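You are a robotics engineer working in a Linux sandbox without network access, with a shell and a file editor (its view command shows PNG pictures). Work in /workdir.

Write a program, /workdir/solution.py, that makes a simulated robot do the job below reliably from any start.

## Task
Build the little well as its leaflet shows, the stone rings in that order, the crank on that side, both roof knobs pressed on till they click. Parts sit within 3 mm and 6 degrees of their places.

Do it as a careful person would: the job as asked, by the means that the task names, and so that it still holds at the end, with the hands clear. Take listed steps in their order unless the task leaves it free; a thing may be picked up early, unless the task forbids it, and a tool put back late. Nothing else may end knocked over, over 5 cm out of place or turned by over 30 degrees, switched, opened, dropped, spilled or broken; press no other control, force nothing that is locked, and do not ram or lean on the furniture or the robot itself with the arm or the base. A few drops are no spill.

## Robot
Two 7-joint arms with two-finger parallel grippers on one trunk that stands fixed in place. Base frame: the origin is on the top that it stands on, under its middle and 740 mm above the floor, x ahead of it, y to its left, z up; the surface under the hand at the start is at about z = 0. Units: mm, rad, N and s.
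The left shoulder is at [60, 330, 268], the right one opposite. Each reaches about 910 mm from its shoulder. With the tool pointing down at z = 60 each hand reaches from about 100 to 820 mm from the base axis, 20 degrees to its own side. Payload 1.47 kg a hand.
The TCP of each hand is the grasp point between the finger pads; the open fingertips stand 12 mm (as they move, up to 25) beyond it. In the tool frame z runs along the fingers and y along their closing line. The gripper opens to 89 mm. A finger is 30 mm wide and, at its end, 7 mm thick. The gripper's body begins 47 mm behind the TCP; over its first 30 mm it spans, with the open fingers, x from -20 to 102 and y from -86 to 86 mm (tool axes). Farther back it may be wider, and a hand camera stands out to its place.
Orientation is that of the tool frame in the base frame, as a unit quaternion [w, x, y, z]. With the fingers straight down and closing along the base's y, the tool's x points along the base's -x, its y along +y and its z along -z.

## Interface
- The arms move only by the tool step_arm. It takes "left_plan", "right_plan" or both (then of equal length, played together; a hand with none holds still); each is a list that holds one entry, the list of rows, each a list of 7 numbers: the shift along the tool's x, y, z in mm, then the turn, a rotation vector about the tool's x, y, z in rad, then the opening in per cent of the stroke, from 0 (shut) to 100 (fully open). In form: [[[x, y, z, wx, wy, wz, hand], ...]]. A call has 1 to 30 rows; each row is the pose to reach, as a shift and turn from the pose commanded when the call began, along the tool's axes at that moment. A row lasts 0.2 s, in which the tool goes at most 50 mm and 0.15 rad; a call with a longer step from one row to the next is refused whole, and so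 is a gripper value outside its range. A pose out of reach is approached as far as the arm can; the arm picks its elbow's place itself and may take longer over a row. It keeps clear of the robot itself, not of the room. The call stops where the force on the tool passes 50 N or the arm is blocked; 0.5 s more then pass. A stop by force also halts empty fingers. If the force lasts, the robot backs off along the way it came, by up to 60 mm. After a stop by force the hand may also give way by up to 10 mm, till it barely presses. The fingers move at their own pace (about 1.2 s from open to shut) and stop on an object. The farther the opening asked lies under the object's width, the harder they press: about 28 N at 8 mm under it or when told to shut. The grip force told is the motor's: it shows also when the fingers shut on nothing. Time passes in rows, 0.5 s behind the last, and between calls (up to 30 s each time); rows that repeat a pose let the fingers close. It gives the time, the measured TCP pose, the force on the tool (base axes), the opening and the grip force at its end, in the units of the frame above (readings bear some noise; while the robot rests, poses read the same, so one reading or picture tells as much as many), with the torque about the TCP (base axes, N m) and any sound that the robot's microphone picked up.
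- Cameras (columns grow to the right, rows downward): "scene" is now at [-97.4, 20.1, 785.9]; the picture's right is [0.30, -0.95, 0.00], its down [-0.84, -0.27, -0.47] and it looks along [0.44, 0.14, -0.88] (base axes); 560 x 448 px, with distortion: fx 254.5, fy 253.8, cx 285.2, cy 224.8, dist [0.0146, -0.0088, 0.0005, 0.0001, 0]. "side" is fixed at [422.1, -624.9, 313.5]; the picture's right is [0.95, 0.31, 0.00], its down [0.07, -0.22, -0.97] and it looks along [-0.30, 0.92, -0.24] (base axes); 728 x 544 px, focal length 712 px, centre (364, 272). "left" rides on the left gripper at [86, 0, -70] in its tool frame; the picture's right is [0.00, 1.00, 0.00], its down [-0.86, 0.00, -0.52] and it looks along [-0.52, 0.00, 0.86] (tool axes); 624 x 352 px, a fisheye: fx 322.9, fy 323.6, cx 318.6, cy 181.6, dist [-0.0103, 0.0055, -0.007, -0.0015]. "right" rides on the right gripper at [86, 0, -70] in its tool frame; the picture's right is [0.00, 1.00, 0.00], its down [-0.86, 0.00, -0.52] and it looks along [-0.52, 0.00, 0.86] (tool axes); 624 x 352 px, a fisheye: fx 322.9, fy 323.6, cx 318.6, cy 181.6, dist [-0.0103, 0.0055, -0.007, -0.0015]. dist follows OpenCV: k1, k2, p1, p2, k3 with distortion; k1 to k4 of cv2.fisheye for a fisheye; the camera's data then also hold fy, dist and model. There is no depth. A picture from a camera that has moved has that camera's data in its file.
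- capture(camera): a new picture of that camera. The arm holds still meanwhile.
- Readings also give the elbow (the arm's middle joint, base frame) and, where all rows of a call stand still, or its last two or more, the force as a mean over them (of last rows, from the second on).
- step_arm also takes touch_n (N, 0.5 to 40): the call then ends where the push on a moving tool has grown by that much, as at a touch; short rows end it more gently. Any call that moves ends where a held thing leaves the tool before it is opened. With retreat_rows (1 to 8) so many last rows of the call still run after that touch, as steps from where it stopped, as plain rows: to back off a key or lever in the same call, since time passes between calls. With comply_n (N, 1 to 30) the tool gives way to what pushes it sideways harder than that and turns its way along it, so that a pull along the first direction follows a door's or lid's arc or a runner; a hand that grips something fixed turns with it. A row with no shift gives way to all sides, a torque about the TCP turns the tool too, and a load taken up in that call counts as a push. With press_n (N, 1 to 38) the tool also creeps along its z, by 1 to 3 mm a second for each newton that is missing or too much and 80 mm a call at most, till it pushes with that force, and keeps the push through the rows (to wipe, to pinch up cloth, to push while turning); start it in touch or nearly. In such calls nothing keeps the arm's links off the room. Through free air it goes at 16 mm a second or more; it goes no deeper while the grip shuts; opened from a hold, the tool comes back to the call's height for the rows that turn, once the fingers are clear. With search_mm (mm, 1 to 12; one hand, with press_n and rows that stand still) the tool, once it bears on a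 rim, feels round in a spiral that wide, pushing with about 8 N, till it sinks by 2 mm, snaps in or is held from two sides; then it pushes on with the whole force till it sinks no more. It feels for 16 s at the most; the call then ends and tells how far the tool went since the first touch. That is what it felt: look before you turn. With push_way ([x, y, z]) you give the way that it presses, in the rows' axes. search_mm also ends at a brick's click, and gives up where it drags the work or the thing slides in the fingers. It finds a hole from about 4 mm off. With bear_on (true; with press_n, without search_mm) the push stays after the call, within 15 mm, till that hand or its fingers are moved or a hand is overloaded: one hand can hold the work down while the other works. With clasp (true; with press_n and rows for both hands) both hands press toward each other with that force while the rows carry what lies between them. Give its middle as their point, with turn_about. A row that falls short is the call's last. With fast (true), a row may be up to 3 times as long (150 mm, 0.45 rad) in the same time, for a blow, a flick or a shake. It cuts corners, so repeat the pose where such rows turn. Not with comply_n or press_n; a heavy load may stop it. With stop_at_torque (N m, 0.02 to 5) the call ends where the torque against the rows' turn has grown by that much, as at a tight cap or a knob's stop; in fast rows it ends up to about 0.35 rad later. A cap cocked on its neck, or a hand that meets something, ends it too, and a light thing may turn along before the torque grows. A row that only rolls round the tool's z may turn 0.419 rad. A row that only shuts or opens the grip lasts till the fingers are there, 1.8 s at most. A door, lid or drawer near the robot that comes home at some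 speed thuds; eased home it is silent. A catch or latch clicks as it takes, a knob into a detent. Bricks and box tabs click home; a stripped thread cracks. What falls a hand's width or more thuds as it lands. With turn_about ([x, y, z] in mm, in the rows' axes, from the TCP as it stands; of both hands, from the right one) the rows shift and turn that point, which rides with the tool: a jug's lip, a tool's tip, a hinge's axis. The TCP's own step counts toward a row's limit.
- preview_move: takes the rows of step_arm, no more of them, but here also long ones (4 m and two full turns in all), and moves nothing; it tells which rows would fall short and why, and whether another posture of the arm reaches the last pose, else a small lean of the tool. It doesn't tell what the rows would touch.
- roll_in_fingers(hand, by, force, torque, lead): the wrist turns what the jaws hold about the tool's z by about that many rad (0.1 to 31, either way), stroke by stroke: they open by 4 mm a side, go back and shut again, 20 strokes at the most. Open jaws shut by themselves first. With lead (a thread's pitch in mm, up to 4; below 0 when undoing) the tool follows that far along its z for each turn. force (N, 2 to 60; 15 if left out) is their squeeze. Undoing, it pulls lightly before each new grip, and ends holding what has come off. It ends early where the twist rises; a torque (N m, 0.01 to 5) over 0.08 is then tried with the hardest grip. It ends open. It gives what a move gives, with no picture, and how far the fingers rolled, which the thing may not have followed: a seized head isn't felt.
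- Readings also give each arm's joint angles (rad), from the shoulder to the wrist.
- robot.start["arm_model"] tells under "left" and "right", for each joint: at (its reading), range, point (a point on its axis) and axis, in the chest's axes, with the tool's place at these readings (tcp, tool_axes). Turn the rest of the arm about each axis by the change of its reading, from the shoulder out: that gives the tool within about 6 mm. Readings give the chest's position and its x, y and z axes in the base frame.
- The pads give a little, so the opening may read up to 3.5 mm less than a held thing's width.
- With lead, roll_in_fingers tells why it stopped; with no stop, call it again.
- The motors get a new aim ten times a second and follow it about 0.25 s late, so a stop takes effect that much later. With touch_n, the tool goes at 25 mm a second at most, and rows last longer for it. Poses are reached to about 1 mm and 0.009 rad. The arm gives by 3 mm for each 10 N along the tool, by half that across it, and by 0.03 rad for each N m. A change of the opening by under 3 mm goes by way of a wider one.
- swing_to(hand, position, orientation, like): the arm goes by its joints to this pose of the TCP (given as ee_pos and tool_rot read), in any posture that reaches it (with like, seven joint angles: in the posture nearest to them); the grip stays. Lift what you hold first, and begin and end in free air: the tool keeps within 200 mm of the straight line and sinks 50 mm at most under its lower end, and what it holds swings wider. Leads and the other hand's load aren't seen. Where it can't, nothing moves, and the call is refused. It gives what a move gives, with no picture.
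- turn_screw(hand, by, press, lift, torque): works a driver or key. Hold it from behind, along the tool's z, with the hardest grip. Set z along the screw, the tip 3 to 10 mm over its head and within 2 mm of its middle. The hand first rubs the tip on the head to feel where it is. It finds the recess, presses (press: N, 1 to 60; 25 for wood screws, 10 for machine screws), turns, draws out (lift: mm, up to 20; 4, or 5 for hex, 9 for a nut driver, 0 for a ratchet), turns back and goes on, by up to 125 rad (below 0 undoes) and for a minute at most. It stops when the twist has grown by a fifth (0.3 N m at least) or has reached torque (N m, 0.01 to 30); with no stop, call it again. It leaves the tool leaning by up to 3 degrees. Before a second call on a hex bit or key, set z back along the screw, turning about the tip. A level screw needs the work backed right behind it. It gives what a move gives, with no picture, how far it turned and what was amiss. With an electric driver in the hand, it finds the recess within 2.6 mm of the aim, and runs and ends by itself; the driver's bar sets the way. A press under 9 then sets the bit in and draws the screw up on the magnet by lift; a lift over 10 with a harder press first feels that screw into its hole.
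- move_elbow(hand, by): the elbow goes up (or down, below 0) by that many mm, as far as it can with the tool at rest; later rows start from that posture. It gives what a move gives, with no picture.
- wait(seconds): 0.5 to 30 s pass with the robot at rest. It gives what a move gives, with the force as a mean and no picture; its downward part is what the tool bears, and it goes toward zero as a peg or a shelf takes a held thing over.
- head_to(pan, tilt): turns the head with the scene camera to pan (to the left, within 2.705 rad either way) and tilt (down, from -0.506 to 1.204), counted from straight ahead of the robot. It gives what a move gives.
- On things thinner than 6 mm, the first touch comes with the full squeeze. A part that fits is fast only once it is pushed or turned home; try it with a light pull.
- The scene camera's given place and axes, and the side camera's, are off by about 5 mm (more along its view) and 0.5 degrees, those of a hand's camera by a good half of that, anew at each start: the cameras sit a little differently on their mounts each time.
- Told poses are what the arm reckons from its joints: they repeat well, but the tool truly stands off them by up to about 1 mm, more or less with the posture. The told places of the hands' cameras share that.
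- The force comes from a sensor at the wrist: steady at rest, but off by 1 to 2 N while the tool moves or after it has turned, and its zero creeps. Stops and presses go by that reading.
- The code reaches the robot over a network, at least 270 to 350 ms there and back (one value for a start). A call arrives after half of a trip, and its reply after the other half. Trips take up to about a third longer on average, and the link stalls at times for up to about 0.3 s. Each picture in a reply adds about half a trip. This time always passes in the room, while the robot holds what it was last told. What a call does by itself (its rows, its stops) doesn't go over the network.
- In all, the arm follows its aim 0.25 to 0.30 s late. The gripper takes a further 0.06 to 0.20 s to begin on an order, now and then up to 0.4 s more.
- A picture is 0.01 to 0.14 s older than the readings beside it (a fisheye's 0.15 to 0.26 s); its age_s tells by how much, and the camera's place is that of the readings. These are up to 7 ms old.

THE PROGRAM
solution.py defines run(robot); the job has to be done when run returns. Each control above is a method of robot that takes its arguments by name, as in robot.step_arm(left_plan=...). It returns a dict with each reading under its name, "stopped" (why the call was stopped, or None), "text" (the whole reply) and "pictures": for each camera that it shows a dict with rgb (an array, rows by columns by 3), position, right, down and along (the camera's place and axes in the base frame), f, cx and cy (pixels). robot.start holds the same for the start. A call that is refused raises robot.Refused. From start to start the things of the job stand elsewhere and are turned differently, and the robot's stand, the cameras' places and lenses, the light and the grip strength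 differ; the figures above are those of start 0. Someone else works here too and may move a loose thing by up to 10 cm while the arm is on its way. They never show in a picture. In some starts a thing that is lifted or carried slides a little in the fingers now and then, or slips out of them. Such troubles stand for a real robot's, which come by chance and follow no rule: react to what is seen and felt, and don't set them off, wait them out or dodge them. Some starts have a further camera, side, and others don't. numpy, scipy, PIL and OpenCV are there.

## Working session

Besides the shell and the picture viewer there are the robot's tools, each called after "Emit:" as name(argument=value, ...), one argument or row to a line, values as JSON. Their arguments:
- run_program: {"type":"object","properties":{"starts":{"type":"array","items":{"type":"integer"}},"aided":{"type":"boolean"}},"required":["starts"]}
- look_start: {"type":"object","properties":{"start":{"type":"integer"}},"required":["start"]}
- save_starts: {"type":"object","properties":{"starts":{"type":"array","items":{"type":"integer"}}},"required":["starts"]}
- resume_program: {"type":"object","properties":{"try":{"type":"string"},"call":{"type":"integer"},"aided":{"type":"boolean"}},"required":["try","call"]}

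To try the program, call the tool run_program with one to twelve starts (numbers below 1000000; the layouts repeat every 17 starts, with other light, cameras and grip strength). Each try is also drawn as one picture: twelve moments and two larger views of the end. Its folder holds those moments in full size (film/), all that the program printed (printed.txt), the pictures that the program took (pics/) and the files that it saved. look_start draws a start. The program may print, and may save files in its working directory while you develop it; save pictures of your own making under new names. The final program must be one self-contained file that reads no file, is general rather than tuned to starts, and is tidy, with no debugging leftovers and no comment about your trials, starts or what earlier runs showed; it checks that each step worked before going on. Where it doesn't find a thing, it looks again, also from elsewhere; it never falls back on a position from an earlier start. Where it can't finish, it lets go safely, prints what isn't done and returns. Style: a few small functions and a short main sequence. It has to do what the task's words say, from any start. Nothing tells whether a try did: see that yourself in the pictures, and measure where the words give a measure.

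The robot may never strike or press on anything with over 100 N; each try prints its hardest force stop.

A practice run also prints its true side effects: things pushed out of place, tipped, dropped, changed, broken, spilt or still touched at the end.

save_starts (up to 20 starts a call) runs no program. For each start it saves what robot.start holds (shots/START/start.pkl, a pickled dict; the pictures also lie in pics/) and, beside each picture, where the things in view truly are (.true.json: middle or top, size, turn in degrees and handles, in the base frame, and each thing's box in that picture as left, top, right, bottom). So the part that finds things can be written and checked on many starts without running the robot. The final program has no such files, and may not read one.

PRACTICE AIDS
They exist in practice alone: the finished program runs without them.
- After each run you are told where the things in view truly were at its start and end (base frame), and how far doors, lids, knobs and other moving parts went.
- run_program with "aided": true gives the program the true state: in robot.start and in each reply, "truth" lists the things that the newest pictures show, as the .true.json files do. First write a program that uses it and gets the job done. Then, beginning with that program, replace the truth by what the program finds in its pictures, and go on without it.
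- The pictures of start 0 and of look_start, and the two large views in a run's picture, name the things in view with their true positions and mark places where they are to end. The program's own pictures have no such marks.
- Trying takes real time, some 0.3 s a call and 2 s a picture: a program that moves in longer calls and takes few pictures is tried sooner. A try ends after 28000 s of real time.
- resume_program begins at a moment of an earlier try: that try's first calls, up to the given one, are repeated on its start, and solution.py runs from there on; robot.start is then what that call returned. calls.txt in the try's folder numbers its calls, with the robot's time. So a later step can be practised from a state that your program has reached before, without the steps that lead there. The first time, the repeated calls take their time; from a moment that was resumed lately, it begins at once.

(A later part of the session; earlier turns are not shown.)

```bash
cd /workdir; cat src/50_room.py src/55_leaflet.py
```

```text
# ---------------------------------------------------------------- finding things

SURE, LIKELY = 0.24, 0.19  # the least scores of a fit that are believed: at first sight, and after a close look


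class Thing:
    """A thing of the kit. Its riders are the parts that stand in it or on it.

    Once it has been handled it may have fallen, and its haunts are the poses above the table that it may be in."""

    def __init__(self, name, pose=None):
        self.name, self.kind, self.pose, self.riders, self.haunts = name, KINDS[name], pose, [], []
        self.tugs = []

    @property
    def solids(self):
        return [] if self.pose is None else placed(self.pose, self.kind.shape)

    @property
    def laden(self):
        """Its kind, with the riders as part of the shape."""
        if not self.riders:
            return self.kind
        more = placed(inv(self.pose), [solid for rider in self.riders for solid in rider.solids])
        return self.kind._replace(shape=self.kind.shape + more, period=360)

    @property
    def forms(self):
        """The kinds that it may look like."""
        return [KINDS[self.name], *TUMBLED.get(self.name, [])] if self.haunts and not self.riders else [self.laden]

    @property
    def sure(self):
        return LIKELY if self.haunts else SURE

    def lose(self):
        """Gives up its pose, so that it is looked for anew."""
        self.haunts, self.pose = [*self.haunts[-3:], self.pose], None

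    def adopt(self, found):
        self.kind = self.kind if self.riders else found.kind
        self.move_to(found.pose)

    def move_to(self, pose):
        for rider in self.riders:
            rider.pose = pose @ inv(self.pose) @ rider.pose
        self.pose = pose


class Room:
    """What is known of the place. Things not known are taken to be no higher than the clutter."""

    def __init__(self):
        self.wall, self.wall_strength, self.idle_arm = 2000, 0.12, []
        self.forget_kit()

    def forget_kit(self):
        self.base, self.leaflet, self.block = Thing("base"), Thing("leaflet"), Thing("block")
        self.clutter, self.parts, self.views = 275, [], []
        self.ghosts, self.shunned = [], []

    @property
    def posts(self):
        """The posts that stand on the base, by the number of their socket."""
        return {int(spot(inv(self.base.pose) @ part.pose)[0] > 0): part for part in self.base.riders if part.name == "post"}

    @property
    def roof(self):
        """The roof, once it is on."""
        return next((part for part in self.base.riders if part.name == "roof"), None)

    @property
    def loose(self):
        return [part for part in self.parts if part not in self.base.riders]

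    @contextmanager
    def without(self, parts):
        """The room as if these parts were gone."""
        every, self.parts = self.parts, [part for part in self.parts if part not in parts]
        yield
        self.parts = every

    def fixed(self):
        wall = box((-500, 1500), (self.wall, self.wall + 500), (0, 1500))
        return [wall, *HEAD_POLE, *self.idle_arm, *self.leaflet.solids[:1]]

    def things(self, but=()):
        return [solid for thing in (self.base, self.block, *self.parts) if thing not in but for solid in thing.solids]

    def floor(self):
        return placed(shift(z=self.clutter), TABLE)

    def solids(self):
        return self.fixed() + self.things() + self.floor() + self.ghosts

    def tall(self):
        """What the wrist may meet when it comes low."""
        return placed(shift(z=-15), self.floor()) + [solid for solid in self.things() + self.ghosts if solid.half.max() > 12
                                                     and solid.pose[2, 3] + abs(solid.pose[2, :3]) @ solid.half > 40]

    def note(self, view):
        """Keeps a view of the table, and takes the wall to stand just behind the table's edge in it."""
        self.views.append(view)
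        strength, edge = table_edge(view, int(spot(view.camera)[1]) + 30)
        if strength > self.wall_strength:
            self.wall, self.wall_strength = edge + 5, strength

    def search(self, thing, views, middle, half, decoys=(), yaws=None):
        """The best fit for a thing within half of the middle, apart from the other things."""
        kind, others = thing.kind, self.things([thing, *thing.riders])
        others += self.leaflet.solids[:1] if thing is not self.leaflet else []
        alike = [solid for other in (self.block, *self.parts) for solid in other.solids
                 if other not in (thing, *thing.riders) and likeness(kind.paint, np.array(PAINTS[other.kind.paint][0])) > 0.5]
        plan, fits = Plan(views, middle[:2], half, [*HEAD_POLE, *decoys, *(alike if thing.haunts else others)]), []
        for form in thing.forms[:2]:
            guesses = plan.guesses(kind if thing.riders else form, np.eye(4), yaws or range(0, form.period or 1, 5))
            if thing.haunts:
                guesses += plan.guesses(form, form.lying[0], range(0, 360, 5), 10) if form.lying else []
                guesses = [landed(form, pose, views[-1], others) for pose in guesses] + thing.haunts
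            fits += [settle(form, pose, views, HEAD_POLE + others, *((6, 2) if thing.haunts else ())) for pose in guesses]
        fits = [found for found in fits if np.median(distance([*others, *decoys], moved(found.pose, found.kind.probes))) > 2]
        return max(fits, key=lambda found: found.score, default=NOTHING)


def landed(kind, pose, view, solids):
    """Where a part rests on the solids that, in the view, seems to lie on the table in this pose."""
    middle = spot(pose @ kind.shape[0].pose)
    rise = spot(dropped(kind.shape, pose, solids) @ kind.shape[0].pose)[2] - middle[2]
    sight = spot(view.camera) - middle
    return dropped(kind.shape, shift(*sight[:2] * rise / sight[2]) @ pose, solids)


def postures_like(thing, found, solids):
    """The forms and poses that a fallen thing may have where one fit has it."""
    axis = found.pose[:, 2] if found.kind.lying else found.pose[:, 0]
    along = shift(*spot(found.pose @ found.kind.shape[0].pose)[:2]) @ turn(z=np.angle(axis[:2] @ (1, 1j), deg=True))
    for form in thing.forms:
        yield form, found.pose
        for rest in (np.eye(4), *form.lying):
            for spin in spins(30 if max(form.shape[0].half) < 15 and (form.period or not is_upright(rest)) else 180):
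                yield form, dropped(form.shape, along @ spin @ shift(*-spot(rest @ form.shape[0].pose)[:2]) @ rest, solids)


def look_from(arm, poses, costs):
    """The view from the best of the poses, in a list that is empty if the arm doesn't get there."""
    try:
        return [] if arm.travel(poses, costs) is None else [arm.look()]
    except Trouble as trouble:
        print(f"Leaving out a look: {trouble}")
        return []


def look_down(arm, target, distances, turned=0, lean=0, arounds=range(0, 360, 60)):
    """Takes a picture round a spot from above, with its long side about along y unless turned."""
    ways = [moved(turn(z=around) @ turn(y=lean + more), (0, 0, -1)) for around in arounds for more in (0, 15)]
    poses = arm.view_poses(np.array(target), np.unique(np.round(ways, 6), axis=0), distances)
    cameras = turn(z=turned) @ poses @ arm.mount
    costs = 100 * (1 + cameras[:, 2, 2]) + 10 * (1 + poses[:, 2, 2]) + 8 * abs(cameras[:, 0, 0]) * (not lean)
    covered = [hidden(arm.room.things(), np.array([target]) + (0, 0, 8), spot(pose @ arm.mount))[0] for pose in poses[::12]]
    views = look_from(arm, poses, costs + 30 * np.repeat(covered, 12) + norm(spot(poses) - target, axis=1) / 15 * bool(lean))
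    for view in views:
        arm.room.note(view)
    return views


def park(arm):
    """Takes an arm high over the table; gives the solids that it then takes up."""
    arm.travel([shift(*(arm.foot + (270, -50, 350))) @ turn(z=yaw) @ DOWN for yaw in range(-60, 61, 30)])
    return arm.solids(range(1, 8)) + [ball(110, moved(arm.pose, (20, 0, -70)))]


def find_base(arm, room):
    start = spot(arm.pose)[1] - 100
    for x, dy in itertools.product((280, 480, 150), (0, -250, 250, -500)):
        views = look_down(arm, (x, start + dy, 0), (400, 440))
        found = room.search(room.base, views, (x, start + dy), (300, 450)) if views else NOTHING
        if found.score > SURE:
            room.base.pose = found.pose
            return
    raise Trouble("didn't find the base")


def find_leaflet(arm, room):
    x, y, _ = spot(room.base.pose)
    for dy in (0, 150, -150, 300, -300):
        look_down(arm, (x + 200, y + dy, 0), (400, 440))
        found = room.search(room.leaflet, room.views, (x + 280, y), (160, 500), yaws=range(-110, -69))
        if found.score > SURE:
            room.leaflet.pose, room.clutter = found.pose, 170
            return
    raise Trouble("didn't find the leaflet")


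def examine(arm, room, thing, hunch, decoys):
    """Looks closely at what may be the thing: from above and then from all round, where false fits fail."""
    views = look_down(arm, hunch, (190, 230, 280), 45, 20 * (hunch[2] > 40))
    found = room.search(thing, views, hunch, (150, 150), decoys) if views else NOTHING
    log('above', found.score, None if found.pose is None else untwist(found.pose))
    if thing is not room.block and found.score > 0.7 * SURE:
        room.ghosts += placed(found.pose, found.kind.shape)
        for around in (0, 120, 240):
            views += look_down(arm, middle_of(found), (150, 190, 230), lean=32, arounds=around + np.array([-30, 0, 30]))
        others = room.things([thing])
        fits = [settle(form, pose, views, HEAD_POLE + others, 6, 4) for form, pose in postures_like(thing, found, others)]
        found = max(fits, key=lambda found: found.score)
        DEV('examined', arm, thing, views, found, fits)
    return found, views


def middle_of(found):
    return moved(found.pose, found.kind.probes).mean(0)


def find(arm, room, thing, around):
    """Finds a thing in the views so far, or else in new ones, first from over a spot. What isn't sure is looked at closely."""
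    x, y, _ = spot(room.base.pose)
    lookouts = [(x + dx, y + dy) for dx in (-130, 130) for dy in (-190, 0, 190)]
    lookouts = [around[:2], around[:2], *sorted(lookouts, key=lambda at: norm(at - around[:2]))]
    room.ghosts = [solid for pose in thing.haunts for solid in placed(pose, thing.kind.shape)]
    views = room.views[-1:] if thing.haunts else room.views[-6:]
    for lap in range(3):
        decoys = []
        for k, at in enumerate(lookouts):
            found = room.search(thing, views, (x, y), np.array([300, 320]) + 12 * k, decoys) if views else NOTHING
            plain = not thing.haunts and found.score > SURE * (1 if len(views) > 2 else 1.5)
            if not plain and found.score > SURE / 2:
                hunch = middle_of(found)
                log('hunch', thing.name, k, found.score, untwist(found.pose))
                room.ghosts += placed(found.pose, found.kind.shape)
                found, views = examine(arm, room, thing, hunch, decoys)
                decoys.append(ball(12, hunch))
            log('find', thing.name, [form is found.kind for form in thing.forms], k, found.score, None if found.pose is None else untwist(found.pose))
            if found.score > LIKELY:
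                room.ghosts = []
                return thing.adopt(found._replace(pose=faced(thing.name, found.pose, views, room.things([thing]))))
            views = look_down(arm, (*at, 0), (270, 310), 90 * ((k + lap) % 2), 25 * (k == 1))
    raise Missing(f"didn't find the {thing.name}")


def find_posts(room):
    """Finds which way the two posts stand in their block."""
    block = room.block
    block.pose = settle(block.kind, block.pose, room.views, (), 8).pose
    block.riders = [Thing("post", faced("post", block.pose @ nest, room.views, block.solids)) for nest in NESTS]
    room.parts = list(block.riders)


def calibrate_on_base(arm, room):
    views = []
    for yaw in (90, 180, 270):
        offers = list(itertools.product((0, -20, 20), (115, 145, 185)))
        poses = [shift(*spot(room.base.pose)[:2], z) @ turn(z=yaw + more) @ DOWN for more, z in offers]
        views += look_from(arm, poses, [abs(more) / 4 + z / 4 for more, z in offers])
    if len(views) < 2:
        raise Trouble("couldn't get a close look at the base")
    room.base.pose = calibrate(arm, room.base.kind.shape, room.base.pose, views)


def survey(arm, room):
    """Finds the base, the leaflet and all parts, and calibrates the hand's camera."""
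    find_base(arm, room)
    find_leaflet(arm, room)
    x, y, _ = spot(room.base.pose)
    for dx, dy in ((110, 170), (-110, 170), (-130, -150), (110, -150)):
        look_down(arm, (x + dx, y + dy, 0), (300, 340))
    find(arm, room, room.block, np.array([x, y + 150]))
    find_posts(room)
    room.clutter = 55
    calibrate_on_base(arm, room)
    find_posts(room)
    for name in ("roof", "beam", "windlass", "red ring", "cream ring", "grey ring", "grey ring", "knob", "knob", "pail"):
        room.parts.append(Thing(name))
        find(arm, room, room.parts[-1], np.array([x - 100, y + 100]))
# ---------------------------------------------------------------- reading the leaflet

# Patches of the sheet: the flanks of the rings in steps 2 and 3, in the order in which they go on,
# and the two ends of the well as drawn from above, where the crank may stand out.
RING_MARKS = [dots(u + np.r_[-10:-4.9:0.5, 5:10.1:0.5], v + np.r_[-4:3.1:0.5], [0])
              for u, v in ((-50, 222.5), (-50, 240), (50.5, 225), (50.5, 241))]
CRANK_MARKS = [dots(u + np.r_[-6:6.1:0.5], np.r_[43:53:0.5], [0]) for u in (170, 78)]

# Where a part belongs on the base, how far above that it meets what guides it, the sockets whose posts do that,
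# and how far aside it may seem to sit: until the roof is on, the posts may lean with it.
Place = namedtuple("Place", "pose depth guides slack", defaults=[(), 3])


def inks(arm, room, marks):
    """Yields the tints in patches of the leaflet, against its paper, from one viewpoint after another."""
    leaflet = room.leaflet
    for far, aside, tilt in itertools.product((175, 215), (0, 15, -15), (0, 15)):
        sheet = leaflet.pose @ SHEET
        way = (sheet @ turn(-tilt, aside))[:3, 2] * -1
        poses = arm.view_poses(moved(sheet, np.vstack(marks).mean(0)), [way], [far])
        for view in look_from(arm, poses, 30 * abs((poses @ arm.mount)[:, 2, 0])):
            leaflet.pose = fit(leaflet.kind.shape, leaflet.pose, [view, *room.views[:2]], (8, 8, 0, 0, 0, 2)).pose
            if view.sees(moved(leaflet.pose @ SHEET, np.vstack(marks))).all():
                around = [mark.mean(0) + dots(np.r_[-24:25:2], np.r_[-6:7:2], [0]) for mark in marks]
                tints, papers = ([view.tints(moved(leaflet.pose @ SHEET, mark)) for mark in some] for some in (marks, around))
                yield [tint - paper[paper[:, 0] > np.percentile(paper[:, 0], 80)].mean(0) for tint, paper in zip(tints, papers)]


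def lead(values):
    """By how much the greatest value exceeds the next."""
    return np.diff(np.sort(values))[-1]


def read_rings(arm, room):
    """The rings from the bottom up: the reddest drawn is the red one, and the warmest other one the cream one."""
    for patches in inks(arm, room, RING_MARKS):
        tints = np.array([patch[patch[:, 0] < np.median(patch[:, 0])].mean(0) for patch in patches])
        red = tints[:, 1].argmax()
        warmth = np.where(np.arange(4) == red, -1, tints[:, 1] + tints[:, 2])
        log('rings', tints[:, 1], warmth)
        if lead(tints[:, 1]) > 0.06 and lead(warmth) > 0.02:
            return [{red: "red ring", warmth.argmax(): "cream ring"}.get(k, "grey ring") for k in range(4)]
    raise Trouble("couldn't read the order of the rings")


def read_crank(arm, room):
    """The windlass's turn on the base: 0 with its crank on the right, 180 with it on the left."""
    for patches in inks(arm, room, CRANK_MARKS):
        wood = [np.percentile(patch[:, 1], 98) for patch in patches]
        log('crank', np.array(wood))
        if lead(wood) > 0.05:
            return 180 * np.argmax(wood)
    raise Trouble("couldn't read the side of the crank")


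def read_steps(arm, room):
    rings, crank = read_rings(arm, room), read_crank(arm, room)
    return [*((name, Place(SHAFT @ shift(z=12 * k), 46 - 12 * k)) for k, name in enumerate(rings)),
            ("pail", Place(SEAT, 6)),
            *(("post", Place(socket, 18)) for socket in SOCKETS[::-1]),
            ("windlass", Place(shift(0, 8.3, 87.6) @ turn(z=crank), 9, (0, 1), 7)),
            ("beam", Place(shift(0, 20, 126), 45, (0, 1), 7)),
            ("roof", Place(ROOF, 35, (0, 1))),
            *(("knob", Place(SOCKETS[k] @ shift(z=150), 7, (k,), 3.5)) for k in (0, 1))]
```

```bash
cd /workdir; cat src/60_pick.py
```

```text
# ---------------------------------------------------------------- ways to hold a part

SLANTS = (0, 8, -8, 16, -16, 24, -24, 32, -32, 42, -42, 52, -52)
LYING_SLANTS = (58, 50, 42, 34, 24, 0)
GAPS = (7, 5, 3.5, 2.5)  # between each open finger and the part
DETOUR = 35  # what it costs to set a part down on the way


def grasp(width, depth, slant):
    """The tool's pose round the origin, slanted about its closing line, with its lowest corner at this depth."""
    aside = 11 * np.tanh(slant / 22)
    over = (depth - (15 - abs(aside)) * np.sin(np.radians(abs(slant)))) / np.cos(np.radians(slant))
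    return turn(y=slant) @ DOWN @ shift(aside, 0, over - fingertip(width))


def holds_of(part):
    """The tool's poses in a part's frame, by point, yaw, half turn and slant; their costs; and which do for building."""
    kind, (width, points, depth, yaws, rolls) = part.kind, part.kind.pinch
    grasps = [grasp(width, depth, slant) for slant in SLANTS]
    if kind.lying and not is_upright(part.pose):
        grasps += [turn(y=tilt(part.pose) * side) @ grasp(width, width / 2 - 1.8, -side * slant)
                   for side in (1, -1) for slant in LYING_SLANTS]
    holds = np.array([[[shift(*point) @ turn(x=roll) @ turn(z=yaw + half) @ grasps for half in (0, 180)]
                       for yaw in yaws] for point in points for roll in rolls])
    lean = 180 - tilt(holds)
    rank = np.arange(len(holds)).reshape(-1, 1, 1, 1) // len(rolls)
    askew = abs(np.sin(np.radians(2 * np.reshape(yaws, (-1, 1, 1))))) * bool(kind.period)
    tips = (holds @ [[-15, 15], [0, 0], [fingertip(width)] * 2, [1, 1]])[..., 2, :]
    free = Arm.hand_room(holds.reshape(-1, 4, 4), hand_spheres(width + 2), kind.shape).reshape(lean.shape) > 0
    builds = free & (rank == 0) & (lean < 38) & (tips.min(-1) > 0.5) & (not kind.rolls)
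    return holds, np.where(free, lean / 2 + DETOUR * (lean > 45) + 3 * rank + 5 * askew, np.inf), builds


def clearance(arm, width, tools, solids, gap=GAPS[-1]):
    """How far the hand keeps from the solids when it comes down to these poses, open by the gap, and shuts to the width."""
    spread, shut = hand_spheres(width + 2 * gap), hand_spheres(width)
    tips = np.vstack([hand[hand[:, 3] < 4] for hand in (spread, shut)])
    overhangs = [solid for solid in solids if 80 < spot(solid.pose)[2] < 180]
    return np.min([arm.hand_room(tools, shut, solids),
                   *(arm.hand_room(arm.over(tools, rise), spread, solids) for rise in (0, 15, 35, 60, 90, 120)),
                   *(arm.hand_room(arm.over(tools, rise), tips, overhangs) for rise in range(60, 150, 6))], 0)


def tightness(arm, width, tools, solids):
    clear = clearance(arm, width, tools, solids)
    return np.where(clear > 1, 200 / np.maximum(clear, 1) ** 2, np.inf)


def opening_at(arm, room, part, tool):
    """The opening that leaves the most play, to the part as well as to what stands round it."""
    width, solids = part.kind.pinch.width, room.things([part])
    return width + 2 * max(GAPS, key=lambda gap: min(gap, clearance(arm, width, tool[None], solids, gap)[0]))


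def strain(arm, tools):
    """The cost of the postures at these poses, which is more where the arm can't rise from them as it is."""
    joints, costs = arm.postures(tools)
    return costs / 4 + 20 * ~arm.follow(joints, [arm.over(tools, rise) for rise in (25, 50, 75)])


def awkwardness(arm, room, width, tools, costs, but):
    """Adds the cost of having the hand at these poses: infinite if it can't get there without touching other things."""
    hand, solids = hand_spheres(width), room.things(but) + room.fixed() + arm.column
    terms = (lambda some: np.where((tilt(some) > 113) & (arm.hand_room(some, hand, TABLE) > 0.8), 0, np.inf),
             lambda some: tightness(arm, width, some, solids),
             lambda some: 8 * (arm.hand_room(some, hand[hand[:, 3] > 10], room.floor()) < 0),
             lambda some: strain(arm, some),
             lambda some: arm.postures(arm.over(some, 70))[1] / 4)
    costs = costs + np.zeros(tools.shape[:-2])
    for term in terms:
        left = np.isfinite(costs)
        costs[left] += term(tools[left]) if left.any() else 0
    return costs


def hold_options(arm, room, part, place):
    """The ways to hold the part, what each costs, and with which it goes straight to its place, if it has one."""
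    (holds, costs, builds), width = holds_of(part), part.kind.pinch.width
    take = awkwardness(arm, room, width, part.pose @ holds, costs, [part])
    give = np.full(take.shape, np.inf)
    if place:
        give = awkwardness(arm, room, width, room.base.pose @ place.pose @ holds, np.where(builds, 0, np.inf), [part])
        give = give.min({0: (1, 2), 180: 2, 360: ()}[part.kind.period], keepdims=True) + np.zeros(take.shape)
        give -= np.nan_to_num(give.min(), posinf=0)
    left = np.isfinite(take)
    return holds[left], (take + np.minimum(give, DETOUR + 15))[left], (give < DETOUR + 15)[left]


def choose(arm, room, name, place):
    """The part to pick up next: one of this name that was handled before, or the handiest, or one that is in its way."""
    named, offers = [part for part in room.loose if part.name == name], []
    detour = max(DETOUR - 10 * len(room.shunned), 10)
    named = [part for part in named if part.haunts] or named
    for part in named:
        others = [other for other in room.loose if other is not part]
        with room.without(others):
            holds, costs, _ = hold_options(arm, room, part, place)
            tools = part.pose @ holds
            joints = arm.postures(tools)[0] if len(tools) else None
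        if len(tools):
            tight = np.array([np.where(arm.wrist_room(joints, other.solids) > 12, 0, np.inf)
                              + tightness(arm, part.kind.pinch.width, tools, other.solids) for other in others] + [0 * costs])
            costs += np.minimum(tight, detour).sum(0) + shunning(room, tools)
            worst = tight[:, costs.argmin()]
            offers.append((costs.min(), others[worst.argmax()] if worst.max() > detour else part))
            log('offer', name, costs.min(), offers[-1][1].name, worst.max())
    return min(offers, key=lambda offer: offer[0])[1] if offers else named[0]


def shunning(room, tools):
    """The cost of being like poses in which there was trouble."""
    return sum(20 * (norm((tools - pose)[:, :2, 3], axis=1) < 80) * np.exp(-2 * ((tools - pose)[:, :3, :3] ** 2).sum((1, 2)))
               for pose in room.shunned)


# ---------------------------------------------------------------- picking up

def raised(arm, room, tools):
    """The poses lifted until the hand and its load are well over the things."""
    rises, solids, hand = np.arange(168, -1, -6), room.things() + room.floor(), np.vstack([arm.hand, hand_spheres(0)])
    clear = np.cumprod([arm.hand_room(arm.over(tools, rise), hand, solids) > 12 for rise in rises], 0)
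    return np.array([arm.over(tool, rises[max(count - 1, 0)]) for count, tool in zip(clear.sum(0), tools)])


def lift(arm, room):
    """Raises the hand over the things. Where the robot's own body is in the way, the hand first draws away from it."""
    for _ in range(4):
        rise = spot(raised(arm, room, arm.aim[None])[0] - arm.aim)[2]
        try:
            return arm.trace(arm.climb(arm.aim, 0, rise, 15)) if rise > 1 else None
        except Refusal:
            away = min((spot(arm.aim) - [arm.foot, (0, 0, 0)]) * (1, 1, 0), key=norm)
            log('lift fell short', spot(arm.aim), away)
            arm.move(shift(*12 * unit(away)) @ arm.aim)
    raise NoWay("couldn't lift the hand")


def go_over(arm, room, tools, costs):
    """Goes over the best of the poses from which the tool can come straight down; gives its index."""
    order = np.argsort(costs)[:np.isfinite(costs).sum()]
    for some in (order[k:k + 12] for k in range(0, min(len(order), 60), 12)):
        best = arm.travel(raised(arm, room, tools[some]), costs[some], tools[some])
        if best is not None:
            return some[best]
    raise NoWay("found no clear way")


def come_down(arm, tool, force):
    """Goes over the pose and then down to it; tells whether a touch stopped it."""
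    rise = max(spot(arm.aim - tool)[2], 0)
    arm.move(arm.over(tool, rise))
    return bool(arm.step(arm.climb(tool, rise, 0, 5), touch_n=force))


def look_again(arm, room, part):
    """Finds the part anew under the hand, for it may have been moved."""
    thing = room.block if part in room.block.riders else part
    view, before, screens = arm.look(), thing.pose, room.things([thing, *thing.riders])
    found = settle(thing.laden, before, [view], screens)
    other = room.search(thing, [view], spot(before), (170, 170))
    log('look', part.name, found.score, untwist(inv(before) @ found.pose)[[0, 1, 5]], 'other', other.score, untwist(other.pose) if other.score else None)
    DEV('hover', arm, part, view, before, found.pose)
    if found.score > max(thing.sure, other.score / (1.4 if thing.haunts else 1.1)):
        room.views.append(view)
    else:
        found, room.views = NOTHING if thing.haunts else other, [view]
    if found.score < thing.sure:
        room.shunned.append(arm.pose)
        thing.haunts = thing.haunts or [before]
        return find(arm, room, thing, spot(before))
    thing.adopt(found)
    part.pose = faced(part.name, part.pose, room.views[-5:] if part.haunts else room.views[-3:], room.things([part]))
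    if thing is not part and settle(part.kind, part.pose, [view], room.things([part])).score < SURE / 2:
        thing.riders.remove(part)
        look_again(arm, room, part)


def shut_on(arm, room, part, hold):
    """Takes a last look at the part between the fingers, centres them on it and shuts them."""
    view, screens = arm.look(), room.things([part])
    found, earlier = (fit(part.kind.shape, part.pose, [one], (2, 2, 0, 0, 0, 2), screens, shift(*spot(arm.aim)))
                      for one in (view, room.views[-1]))
    log('between', found.score, 'of', earlier.score, found.seen, untwist(inv(part.pose) @ found.pose)[[0, 1, 5]], 'hold', untwist(inv(DOWN) @ arm.aim)[3:])
    DEV('between', arm, part, view, part.pose)
    if found.score < max(part.sure, 0.55 * earlier.score):
        raise Trouble(f"the {part.name} isn't between the fingers")
    off = spot(found.pose @ hold) - spot(part.pose @ hold)
    if norm(off) > 1:
        arm.move(shift(*off) @ arm.aim)
    spin = heading(inv(found.pose) @ faced(part.name, found.pose, [*room.views[-3:], view], screens))
    arm.set_grip(0)
    log('shut', arm.opening, 'spin', spin)
    room.views = []
    if abs(arm.opening - part.kind.pinch.width + 1) > 4:
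        raise Trouble(f"missed the {part.name}")
    return inv(hold) @ turn(z=45 * round(spin / 45))  # flat sides come to lie against the pads


def drag_way(part, points, solids):
    """The shift that leaves a part the most room: rather one in which it rolls, and one not tried before."""
    ways = spot(spins(15) @ shift(30))
    rooms = np.minimum(distance(solids, points + np.multiply.outer((0.2, 0.6, 1), ways)[:, :, None]), 30)
    merit = (rooms.mean(2) + rooms.min(2)).sum(0) - (part.kind.shape[0].kind == "rod") * abs(ways @ (part.pose @ part.kind.shape[0].pose)[:3, 2])
    part.tugs.append(ways[np.argmax(merit - sum(np.maximum(ways @ way, 0) ** 2 / 30000 for way in part.tugs))])
    return shift(*part.tugs[-1])


def drag(arm, room, part):
    """Draws a low part out from where the fingers can't get round it, with their shut tips pressed on it."""
    points = skin(part.solids, 6) + (0, 0, 2)
    if points[:, 2].max() > 70:
        raise Trouble(f"can't get at the {part.name}")
    way = drag_way(part, points, room.things([part]) + room.fixed() + arm.column)
    columns = moved(part.pose, part.kind.pinch.points)[:, None] + dots([0], [0], np.arange(0, 30, 0.5))
    tops = [column[distance(part.solids, column) < 0.5][-1] for column in columns if distance(part.solids, column[0]) < 0.5]
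    tools = np.array([shift(*top) @ spin @ turn(y=slant) @ DOWN @ shift(15 * np.sign(slant), 0, -fingertip(0))
                      for top in tops for spin in spins(30) for slant in SLANTS])
    arm.set_grip(0)
    costs = awkwardness(arm, room, 0, tools, (180 - tilt(tools)) / 2 + shunning(room, tools), [part])
    tool = tools[go_over(arm, room, tools, awkwardness(arm, room, 0, way @ tools, costs, [part]))]
    log('drag', part.name, spot(way), spot(tool), 180 - tilt(tool))
    come_down(arm, shift(z=-4) @ tool, 3)
    arm.step(straight(arm.aim, way @ arm.aim, 4), press_n=5, push_way=(-arm.aim[2, :3]).tolist())
    part.lose()
    lift(arm, room)


def pick(arm, room, part, place):
    """Picks the part up, unless it has been moved or has to be; tells whether it is then held ready for its place."""
    holds, costs, ready = hold_options(arm, room, part, place)
    arm.grip = max(arm.grip, part.kind.pinch.width + 2 * GAPS[0])
    try:
        best = go_over(arm, room, part.pose @ holds, costs + shunning(room, part.pose @ holds))
    except NoWay:
        return drag(arm, room, part)
    kind, hold, planned = part.kind, holds[best], part.pose @ holds[best]
    log('hold', part.name, 'cost', costs[best], 'ready', ready[best], 'lean', 180 - tilt(hold), spot(hold))
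    arm.set_grip(opening_at(arm, room, part, planned))
    hover = arm.aim
    look_again(arm, room, part)
    part.pose = min(part.pose @ spins(part.kind.period), key=lambda pose: norm(untwist(inv(planned) @ pose @ hold)[3:]))
    off = untwist(inv(planned) @ part.pose @ hold)
    if part.kind is not kind or norm(off[:3]) > 8 or norm(off[3:]) > 12 or arm.aim is not hover:
        return False
    if come_down(arm, part.pose @ hold, 5):
        raise Trouble(f"touched something on the way to the {part.name}")
    held = shut_on(arm, room, part, hold)
    if part in room.block.riders:
        room.block.riders.remove(part)
    part.haunts = [part.pose] + ([room.base.pose @ shift(z=up) @ place.pose for up in (0, place.depth)] if place else [])
    DEV('gripped', arm, part)
    arm.carry(part, held)
    lift(arm, room)
    DEV('lifted', arm, part)
    return ready[best]
```

```bash
cd /workdir; cat src/70_put.py src/80_job.py
```

```text
# ---------------------------------------------------------------- putting in place

# Tries at an opening, in steps along the camera's way of looking, which is measured worst, and across it.
NUDGES = 0.9 * np.array([(0, 0), (0, 0), (1, 0), (-1, 0), (0, 1), (0, -1), (2, 0), (-2, 0), (1, 1), (-1, -1), (1, -1), (-1, 1)])


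def measure_hold(arm, room, view):
    """Works out from a picture how the part sits in the fingers, where it may have slid; tells whether it could."""
    part = arm.part
    pose, shape = view.tool @ arm.held, part.kind.shape
    pinch = view.tool @ shift(*min(moved(arm.held, part.kind.pinch.points), key=lambda point: norm(point - (0, 0, 20))))
    firm = fit(shape, pose, [view], (1.5, 1.5, 0.3, 1, 1.5, 0.5), room.things(), pinch)
    slid = NOTHING
    for pivot in (0,) if part.name == "knob" else (0, 20, -20, 40, -40, 60, -60, 85, -85):
        if pivot == 0 or max(firm.score, slid.score) < 0.42:
            trial = fit(shape, pinch @ turn(y=pivot) @ inv(pinch) @ pose, [view], (4, 1, 9, 1, 10, 1), room.things(), pinch)
            slid = trial if trial.score >= 1.15 * slid.score else slid
    six = lambda found: untwist(inv(pinch) @ found.pose @ inv(pose) @ pinch)
    log('hold firm', firm.score, six(firm)[[0, 1, 4]], 'slid', slid.score, six(slid)[[0, 2, 4]], 'SLID' * (slid.score > 1.3 * firm.score))
    DEV('measure', arm, part, view, arm.held, room.base.pose)
    found = slid if slid.score > 1.3 * firm.score else firm
    if found.score > SURE:
        arm.carry(part, inv(view.tool) @ found.pose)
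    view.screens += placed(view.tool @ arm.held, shape)
    return found.score > SURE


def measure_base(room, views):
    """Sets the base's pose right, as this posture of the arm sees it."""
    base = room.base
    found = fit(base.kind.shape, base.pose, views, (3, 3, 0.5, 0, 0, 1), room.things([base]))
    log('base', found.score, found.seen, untwist(inv(base.pose) @ found.pose)[[0, 1, 2, 5]])
    if found.score > 0.35:
        base.move_to(found.pose)


def upright_roof(room):
    return min(room.base.pose @ ROOF @ spins(180), key=lambda pose: norm(pose - room.roof.pose))


def measure_posts(room, views):
    """Works out how the posts lean; under the roof they stand where its holes are."""
    roof = room.roof
    if roof:
        pivot = room.base.pose @ ROOF @ shift(z=-104)
        found = fit(roof.kind.shape, upright_roof(room), views, (6, 1.5, 0.5, 3.5, 1, 3), room.things([roof]), pivot)
        log('  roof', found.score, found.seen, untwist(inv(room.base.pose) @ found.pose))
        roof.pose = found.pose if found.score > 0.33 else roof.pose
    for k, post in room.posts.items():
        if roof:
            upright = room.base.pose @ SOCKETS[k]
            off = min(moved(roof.pose, ROOF_HOLES) - moved(upright, (0, 0, 150)), key=norm)
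            post.pose = shift(*off[:2]) @ upright
            continue
        found = fit(post.kind.shape, post.pose, views, (0.5, 0.5, 0, 3, 3, 1), room.things([post]), post.pose @ shift(z=9))
        log('  post', found.score, found.seen, moved(inv(room.base.pose) @ found.pose, (0, 0, 157))[:2])
        post.pose = found.pose if found.score > 0.35 and found.seen > 0.07 else post.pose


def side_views(arm):
    """Pictures from the left and right of where the hand is, to see past what it holds."""
    middle, views = arm.aim, []
    for side in (1, -1):
        poses = [shift(*side * far * middle[:3, 1] + (0, 0, up)) @ middle for far in (90, 65, 40) for up in (0, 30)]
        arm.move(next(filter(arm.can_move, poses), middle))
        views.append(arm.look())
        arm.move(middle)
    return views


def entry_shift(room, place):
    """The motion that takes a part from straight over its place to where the leaning posts meet it."""
    if not place.guides:
        return np.eye(4)
    height = (0, 0, 157 if spot(place.pose)[2] > 112 else 87)
    upright = np.array([moved(room.base.pose @ SOCKETS[k], height)[:2] for k in place.guides])
    leaning = np.array([moved(room.posts[k].pose, height)[:2] for k in place.guides])
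    ways = [(points[-1] - points[0]) @ (1, 1j) for points in (upright, leaning)]
    yaw = np.angle(ways[1] * ways[0].conjugate(), deg=True) if len(place.guides) > 1 else 0
    return shift(*leaning.mean(0)) @ turn(z=yaw) @ shift(*-upright.mean(0))


def bring(arm, room, place):
    """Carries the part over its place and measures both; gives the pose on the base that the part is to take."""
    goals = place.pose @ spins(arm.part.kind.period)
    tools = room.base.pose @ goals @ inv(arm.held)
    blind = [hidden(room.things(), moved(tool, arm.load[:, :3]), spot(tool @ arm.mount)).mean()
             for tool in shift(z=place.depth) @ tools]
    costs = awkwardness(arm, room, arm.part.kind.pinch.width, tools, 40 * np.array(blind) + shunning(room, tools), [])
    goal, held = goals[go_over(arm, room, tools, costs)], arm.held
    DEV('brought', arm, arm.part)
    views = side_views(arm) if place.guides else [arm.look()]
    if not any([measure_hold(arm, room, view) for view in views]):
        raise Trouble(f"can't make out the {arm.part.name} in the fingers")
    if tilt(inv(held) @ arm.held) > 14:
        raise Trouble(f"the {arm.part.name} has turned in the fingers")
    measure_base(room, views)
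    if place.guides:
        measure_posts(room, views)
    return goal


def insert(arm, room, place, goal, nudge):
    """Lowers the part into its place, bringing leaning posts upright with it; gives how far it stayed short."""
    ahead = unit(arm.aim[:3, 0] * (1, 1, 0))
    home = shift(*nudge[0] * ahead + nudge[1] * np.cross(ahead, (0, 0, 1))) @ room.base.pose @ goal @ inv(arm.held)
    entry = entry_shift(room, place) @ home
    if arm.part.name == "knob":
        home = entry
    if not (come_down(arm, shift(z=place.depth + 4) @ entry, 5) or arm.feel(shift(z=place.depth - 5) @ entry, 1.5, 5)):
        if not arm.feel(shift(z=min(2, place.depth - 5)) @ home, 4, 8):
            arm.feel(shift(z=-4) @ home, 1, 6)
    log('insert', nudge, 'short', spot(arm.pose)[2] - spot(home)[2], 'of', place.depth, 'foot', (spot(arm.pose @ arm.held) - spot(home @ arm.held))[:2])
    return spot(arm.pose)[2] - spot(home)[2]


def release(arm, room, pose):
    """Lets go of the part in this pose; from under one that is to topple the fingers are drawn back."""
    part = arm.part
    arm.carry(None, None)
    part.pose = pose
    arm.set_grip(part.kind.pinch.width + 2 * GAPS[-1] if part.kind.rolls else opening_at(arm, room, part, arm.aim))
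    if part.kind.rolls:
        arm.move(arm.aim @ shift(z=-30), 8)
    lift(arm, room)


def put(arm, room, place):
    """Puts the held part in its place and lets go of it."""
    goal, part, held = bring(arm, room, place), arm.part, arm.held
    for nudge in NUDGES:
        short = insert(arm, room, place, goal, nudge)
        if -3.5 < short < min(4, place.depth / 3):
            return release(arm, room, room.base.pose @ goal)
        DEV('down', arm, part, arm.look(), arm.held, room.base.pose)
        if 0.7 < short - place.depth < 8 or part.name == "pail" and 0.7 < place.depth - short < 4:
            # It met the rim early or late, so it is farther or nearer along the camera's line of sight than it seemed.
            sight = spot(arm.held) - spot(arm.mount)
            arm.carry(part, shift(*sight * (place.depth - short) / (arm.aim[2, :3] @ sight)) @ arm.held)
        arm.move(shift(z=max(place.depth - short, 0) + (42 if part.name == "post" else 14)) @ arm.aim, 10)
        measure_hold(arm, room, arm.look())
        if tilt(inv(held) @ arm.held) > 14:
            break
    raise Trouble(f"the {part.name} didn't go in")


def sits(room, part, place, views):
    """Whether the views show the part where it belongs."""
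    kind = part.kind
    if not views or norm(spot(part.pose) - spot(room.base.pose @ place.pose)) > 15 or kind.rolls:
        return False
    measure_base(room, views)
    measure_posts(room, views)
    goal = min(room.base.pose @ place.pose @ spins(kind.period), key=lambda goal: norm(goal - part.pose))
    if part.name == "knob":
        goal = entry_shift(room, place) @ goal
    if tilt(inv(goal) @ part.pose) > 20 or kind.period == 360 and abs(heading(inv(goal) @ part.pose)) > 45:
        return False
    middle, screens = shift(z=kind.probes[:, 2].mean()), room.things([part])
    found = fit(kind.shape, goal, views, (5, 5, 5, 4, 4, 4 * bool(kind.period)), screens, goal @ middle)
    pose = faced(part.name, found.pose, views, screens)
    off = untwist(inv(goal @ middle) @ pose @ middle)
    log('check', found.score, found.seen, off)
    for view in views: DEV('check', view.arm, part, view, goal)
    if found.score < 0.3 or norm(off[:2]) > place.slack or abs(off[2]) > 3 or norm(off[3:5]) > 6 or abs(off[5]) > 5.5:
        return False
    part.pose = pose if part.name == "post" else goal
    return True


def press_home(arm, room, knob):
    """Presses on a knob with shut fingers till it clicks."""
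    arm.set_grip(0)
    tools = shift(*spot(knob.pose) + (0, 0, 18 + fingertip(0))) @ spins(30) @ DOWN
    tool = tools[go_over(arm, room, tools, np.zeros(len(tools)))]
    come_down(arm, shift(z=5) @ tool, 5)
    for force in (12, 20):
        if not arm.clicked:
            arm.feel(shift(z=-10) @ tool, 1, force)
    lift(arm, room)


def straighten(arm, room):
    """Sets the top of the well upright by the roof's ridge if it has come to lean, for the posts have play."""
    roof, (width, points, depth, *_) = room.roof, room.roof.kind.pinch
    holds = shift(*points[0]) @ spins(180) @ grasp(width, depth, 0)
    for tries_left in (3, 2, 1, 0):
        lean = norm(moved(roof.pose - upright_roof(room), ROOF_HOLES)[:, :2], axis=1).max()
        log('lean', lean)
        if lean < 2.8:
            return
        if tries_left:
            arm.set_grip(width + 2 * GAPS[0])
            hold = holds[go_over(arm, room, roof.pose @ holds, np.zeros(2))]
            if not come_down(arm, roof.pose @ hold, 5):
                arm.set_grip(0)
                arm.feel(upright_roof(room) @ hold, 1, 8)
                arm.set_grip(width + 2 * GAPS[0])
            lift(arm, room)
            views = side_views(arm)
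            measure_base(room, views)
            measure_posts(room, views)
    raise Trouble("the top of the well still leans")


# ---------------------------------------------------------------- setting down on the way

def free_spots(arm, room, radius):
    """The roomiest spots on the table round the base for a thing of this radius, each with its cost."""
    spots = dots(*2 * [np.arange(-240, 241, 20)], [0])
    spots = spots[norm(spots, axis=1) < 260] + spot(room.base.pose) * (1, 1, 0)
    keep_off = ((room.things(), 0), (room.base.solids, 40), (room.fixed(), 50), (arm.column + HEAD_POLE, 80))
    space = np.min([distance(solids, spots + (0, 0, 5)) - more for solids, more in keep_off], 0) - radius
    chosen = []
    for k in np.argsort(-space)[:(space > 10).sum()]:
        if spots[k, 0] > arm.foot[0] and all(norm(spots[k] - other) > 70 for other, _ in chosen):
            chosen.append((spots[k], 300 / space[k] + 4000 / norm(spots[k] - arm.foot)))
    return chosen[:6]


def rests(kind, held):
    """Poses over the origin in which a held part can be let go, and their costs.

    It may stand, be about to drop onto its foot, lie, or at worst be as it hangs in the upright hand."""
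    line, points = unit(held[1, :3] * (1, 1, 0)), skin(kind.shape, 4)
    tilts = {0: 0, 90: 60, -90: 60} if kind.lying else {0: 0}
    if kind.lying and points[:, 2].max() < 40:
        tilts.update({14: 4, -14: 4, 22: 8, -22: 8, 28: 14, -28: 14})
    turns = [(turn(x=roll), 0) for roll in kind.rolls] or [(turn(*line * angle), cost) for angle, cost in tilts.items()]
    hand = hand_spheres(kind.pinch.width)
    for turned, cost in [*turns, (DOWN @ held, 150)]:
        pose = shift(*-moved(turned, kind.probes).mean(0)) @ turned
        lowest = moved(pose, points)[:, 2].min()
        drop = max(lowest + 1 - Arm.hand_room(shift(z=500) @ pose @ inv(held)[None], hand, TABLE)[0] + 500, 0)
        yield shift(z=drop - lowest) @ pose, cost + 8 * drop


def set_down(arm, room):
    """Sets the held part down on a free spot, so that it can be picked up in a better way; or else where it was."""
    part, kind, width = arm.part, arm.part.kind, arm.part.kind.pinch.width
    measure_hold(arm, room, arm.look())
    offers = [(shift(*at) @ spin @ rest, cost + more) for rest, more in rests(kind, arm.held)
              for at, cost in free_spots(arm, room, norm(moved(rest, skin(kind.shape, 10))[:, :2], axis=1).max())
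              for spin in spins(30)]
    poses, costs = (np.array(column) for column in zip(*offers, (part.haunts[0], 200)))
    tools = poses @ inv(arm.held)
    costs = awkwardness(arm, room, width, tools, costs + shunning(room, tools), [])
    lying = np.flatnonzero((abs(tilt(poses) - 90) < 6) & np.isfinite(costs) & bool(kind.lying))
    if len(lying):
        slanted = grasp(width, width / 2 - 1.8, LYING_SLANTS[0])
        again = [shift(*moved(pose, kind.pinch.points[0])) @ turn(z=heading(pose @ turn(y=-90))) @ slanted for pose in poses[lying]]
        costs[lying] += np.minimum(awkwardness(arm, room, width, np.array(again), 0, []), 80)
    pose = poses[go_over(arm, room, tools, costs)]
    log('set down', part.name, spot(pose), 'tilt', tilt(pose), costs.min())
    if not come_down(arm, shift(z=4) @ pose @ inv(arm.held), 4):
        arm.feel(shift(z=-10) @ arm.aim, 1, 3)
    release(arm, room, pose)
    if tilt(pose) < 1 and not (kind.lying and part.haunts and not is_upright(part.haunts[0])):
        part.haunts = [pose]
    else:
        part.lose()
# ---------------------------------------------------------------- the job

def prepare(arm, room):
    """Looks the kit over and reads the leaflet, anew after trouble; gives the steps."""
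    room.wall = 13 + arm.leftmost()
    room.idle_arm = park(Arm(arm.robot, "right", room))
    for _ in range(3):
        try:
            survey(arm, room)
            return read_steps(arm, room)
        except Trouble as trouble:
            print(f"Looking anew: {trouble}")
            log('TROUBLE', str(trouble), arm.reply['clock'], spot(arm.pose))
            park(arm)
            room.forget_kit()
    raise Trouble("couldn't make out the kit and its leaflet, so nothing is built")


def free_hand(arm, room):
    """Gets the hand empty and up."""
    if not arm.part and arm.grip == 0:
        arm.set_grip(min(arm.opening + 8, FULLY_OPEN))
    lift(arm, room)
    if arm.part:
        set_down(arm, room)


def regroup(arm, room):
    """Frees the hand, and finds any part that has left the fingers."""
    free_hand(arm, room)
    for part in room.parts:
        if part.pose is None:
            find(arm, room, part, spot(arm.pose))


def advance(arm, room, part, place):
    """Brings a part nearer to its place, or out of the way if it has none; tells whether it is then in its place."""
    if not (place and sits(room, part, place, room.views[-4:])):
        if not pick(arm, room, part, place):
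            return False
        arm.clicked = False
        put(arm, room, place)
        if not sits(room, part, place, side_views(arm)):
            raise Trouble(f"the {part.name} doesn't sit right")
    if part.name == "knob" and not arm.clicked:
        press_home(arm, room, part)
        if not (arm.clicked and sits(room, part, place, side_views(arm))):
            raise Trouble("the knob didn't click on")
    return True


def fit_part(arm, room, name, place):
    """Does one step of the leaflet, trying anew after trouble."""
    room.shunned, arm.clicked = [], False
    for _ in range(24):
        part = None
        try:
            regroup(arm, room)
            part = choose(arm, room, name, place)
            if advance(arm, room, part, place if part.name == name else None):
                return room.base.riders.append(part)
        except Missing:
            raise
        except Trouble as trouble:
            print(f"Trying anew: {trouble}")
            log('TROUBLE', str(trouble), arm.reply['clock'], spot(arm.pose))
            room.shunned.append(arm.pose)
            if part and part.pose is not None and part not in room.block.riders:
                part.lose()
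            if len(room.shunned) >= 10:
                break
    raise Trouble(f"gave up on the {name}")


def withdraw(arm, room):
    """Sets down what the hand still holds and takes the arm out of the way."""
    try:
        free_hand(arm, room)
        park(arm)
    except Trouble as trouble:
        print(f"Couldn't withdraw: {trouble}")


def run(robot):
    room = Room()
    arm = Arm(robot, "left", room)
    steps = RESUME(arm, room)
    try:
        steps = steps or prepare(arm, room)
        log('wall', room.wall, 'base', untwist(room.base.pose), len(room.views))
        while steps:
            DEV('step', arm, room, steps)
            fit_part(arm, room, *steps[0])
            steps.pop(0)
        straighten(arm, room)
    except Trouble as trouble:
        print(f"Not done: {trouble}.", *(f"A {part.name} isn't fitted." for part in room.loose))
        log('FAILED', str(trouble))
    withdraw(arm, room)
    log('END', arm.reply['clock'], time.process_time())
```

```bash
cd /workdir; cat dev/dry.py; cat dev/x3.py; cat resume.sh; cat lg.sh lf.sh
```

```text
# planning only: kinematic fake robot, perfect perception
from data import *
import time,sys,copy
def quat(P): return np.roll(Rotation.from_matrix(P[:3,:3]).as_quat(),1).tolist()
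class Dry:
    class Refused(Exception): pass
    def __init__(s,st):
        s.start=st; s.r={k:v for k,v in st.items() if k not in('pictures','arm_model')}; s.r['text']=''; s.r['stopped']=None; s.arms={}; s.width=0; s.calls=0; s.minwall=1e3; s.minself=1e3; s.trace=[]
    def set(s,h,j):
        a=s.arms[h]; P=a.tools(j); s.r=dict(s.r); s.r.update({h+'_joint angles':j.tolist(),h+'_ee_pos':spot(P).tolist(),h+'_tool_rot':quat(P)})
    def swing_to(s,hand,position,orientation,like): s.calls+=1; s.set(hand,np.array(like)); s.minself=min(s.minself,s.arms[hand].link_room(np.array([like]))[0]); s.trace.append(('swing',np.array(like))); return s.r
    def preview_move(s,**k): return {'text':'every row is in reach'}
    def step_arm(s,left_plan,**o):
        s.calls+=1; a=s.arms['left']; j=np.array(s.r['left_joint angles']); P=a.aim
        for row in left_plan[0]:
            goal=P@twist([*row[:3],*np.degrees(row[3:6])]); j,miss=a.converge(j[None],goal[None],6); j=j[0]
            lr=a.link_room(j[None])[0]; s.minself=min(s.minself,lr)
            if miss[0]>2 or (j<a.limits[:,0]).any() or (j>a.limits[:,1]).any(): print('   !! limit',j,miss)
        s.set('left',j); s.r['left_gripper_width']=max(row[6]*.888,s.width if row[6]==0 else 0); return s.r
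def setup(s,jitter=None):
    st=start(s); rb=Dry(st); room=Room(); arm=Arm(rb,'left',room); right=Arm(rb,'right',room); rb.arms=dict(left=arm,right=right)
    room.wall=13+arm.leftmost(); room.idle_arm=park(right); T=runtruth(s)
    room.base.pose=T['base'][0]; room.wall=spot(room.base.pose)[1]+340; room.leaflet.pose=T['leaflet'][0]; room.block.pose=T['block'][0]; room.clutter=55
    room.block.riders=[Thing('post',P) for P in T['post']]; room.parts=list(room.block.riders)+[Thing(k,P) for k in T if k not in('post','block','base','leaflet') for P in T[k]]
    return rb,arm,room
def patch(rb=None,verbose=False):
  S.log=(lambda *a:print('     ',*[('%.2f'%x if isinstance(x,float) else x) for x in a]) if a[0] in ('offer','hold','set down') else None) if verbose else (lambda *a:print('[set down',a[1],a[2][:2].round(),'tilt %.0f]'%a[4],end=' ') if a[0]=='set down' else print('[%s lean %.0f c %.0f]'%(a[1],a[7],a[3]),end=' ') if a[0]=='hold' else print('[drag',*a[1:],']',end=' ') if a[0]=='drag' else None); S.DEV=lambda *a:None
  class NoView: screens=[]; arm=None
  def again(arm,room,part): arm.robot.width=part.kind.pinch.width; room.views.append(NoView())
  Arm.look=lambda s:NoView(); S.look_again=again; S.measure_hold=lambda *a:True; S.measure_base=lambda *a:None; S.measure_posts=lambda *a:None; S.faced=lambda n,p,*a:p
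  S.fit=lambda shape,pose,*a,**k:Fit(pose,1.0,1.0); S.read_rings=lambda *a:['grey ring','cream ring','grey ring','red ring']; S.read_crank=lambda *a:0
  def insert(arm,room,place,goal,nudge):
    home=room.base.pose@goal@inv(arm.held); come_down(arm,home,5); arm.clicked=True; return 0
  S.insert=insert
  def find(arm,room,thing,around): thing.kind=KINDS[thing.name]; P=thing.haunts[-1]; thing.pose=P if abs(tilt(P)-90)<6 and thing.kind.lying else shift(*spot(P)[:2])@turn(z=heading(P))
  S.find=find
  _drag=S.drag
  def drag(arm,room,part):
    ways=[]; log0=S.log; S.log=lambda *a:(ways.append(a[2]),log0(*a)); arm.robot.width=0
    try: _drag(arm,room,part)
    finally: S.log=log0
    part.pose=shift(*ways[0]*0.6)@part.haunts[-1]
  S.drag=drag
def build(rb,arm,room):
    for name,place in read_steps(arm,room):
        rb.minself=1e3; n=len(rb.trace); t1=time.process_time(); print('  ',name,end=' ')
        try: fit_part(arm,room,name,place)
        except Trouble as e: print('FAILED',e); break
        print('swings',len(rb.trace)-n,'room %.0f'%rb.minself,'cpu %.1f'%(time.process_time()-t1),flush=True)
    withdraw(arm,room)
if __name__=='__main__':
  patch()
  for s in map(int,sys.argv[1:]):
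    rb,arm,room=setup(s); print('== layout',s); build(rb,arm,room)
# dry runs with a fallen or moved part
from dry import *
import traceback
patch()
for seed in map(int,sys.argv[1:]):
    dice=np.random.default_rng(seed); s=int(dice.integers(17)); rb,arm,room=setup(s); steps=read_steps(arm,room)
    K=int(dice.choice([0,2,3,4,4,4,5,5,6,6,7,8,9,10,10,11,11]))
    for name,place in steps[:K]:
        p=[t for t in room.loose if t.name==name][0]; p.pose=room.base.pose@place.pose; room.base.riders.append(p)
        if p in room.block.riders: room.block.riders.remove(p)
    name,place=steps[K]; p=[t for t in room.loose if t.name==name][0]
    if p in room.block.riders: room.block.riders.remove(p)
    old=p.pose; b=spot(room.base.pose)
    if name in TUMBLED: p.kind=TUMBLED[name][0]
    for _ in range(200):
        at=spot(old)+(b-spot(old))*dice.choice([0,dice.uniform(),1])+dice.normal(0,35,3); rest=p.kind.lying[dice.integers(len(p.kind.lying))] if p.kind.lying else np.eye(4)
        if name=='post': rest=rest@turn(z=dice.choice([0,90,180]))@shift(z=0); rest=shift(-60)@rest
        P=shift(*at[:2])@turn(z=dice.uniform(0,360))@rest
        if name=='post' and skin(placed(P,p.kind.shape),5)[:,2].min()<-1: continue
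        P=dropped(p.kind.shape,P,room.things([p]))
        if distance(room.things([p])+arm.column+room.fixed(),skin(placed(P,p.kind.shape),5)).min()>-0.5 and np.ptp(moved(P,p.kind.probes)[:,2])<25 and spot(P@p.kind.shape[0].pose)[2]<35: break
    p.pose=P; p.haunts=[old]; arm.grip=20
    for t in room.loose:
        if t.name==name and t is not p: t.name='other'
    arm.travel([shift(*b[:2],300)@turn(z=180)@DOWN])
    print(seed,'layout',s,name,'at',(spot(P@p.kind.shape[0].pose)-b).round(),'axis',P[:3,2].round(1),end=' '); t1=time.process_time()
    try: fit_part(arm,room,name,place); print('ok %.0f'%(time.process_time()-t1))
    except Trouble as e: print('FAILED',e)
    except Exception: traceback.print_exc()
    sys.stdout.flush()
#!/bin/bash
# ./resume.sh RUN STEP [CALL] : builds solution.py to go on from that step; prints the call number. With CALL: the step's part is lost at that call
cd /workdir; python3 - "$@" <<'P'
import glob,sys,base64,pickle
f=glob.glob('runs/%s*/state%s.pkl'%tuple(sys.argv[1:3]))[0]; s=pickle.load(open(f,'rb'))
if len(sys.argv)>3: s['calls']=int(sys.argv[3]); s['lost']=int(sys.argv[4]) if len(sys.argv)>4 else 0
open('dev/state.py','w').write('STATE = pickle.loads(base64.b64decode(%r))\n'%base64.b64encode(pickle.dumps(s)))
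c=s['calls']; print(f,'call',c, [l for l in open(f.rsplit('/',1)[0]+'/calls.txt') if l.startswith('%d '%c)])
P
./build.sh dev/log.py dev/state.py
#!/bin/bash
grep -v "STOP step_arm stopped in row .* (left hand): the force on the tool changed" /workdir/runs/$1*/log.txt | cut -c1-${2:-220}
#!/bin/bash
# ./lf.sh RUN FROMPATTERN : short log
./lg.sh $1 ${3:-150} | sed -n "/$2/,\$p" | grep -v "truth \(grey\|cream\|red\|gas\)\|^offer\|^base\|^  roof\|^  post\|^refused\|^find .* 0.00 None\|STOP step_arm stopped in row .* held"
```

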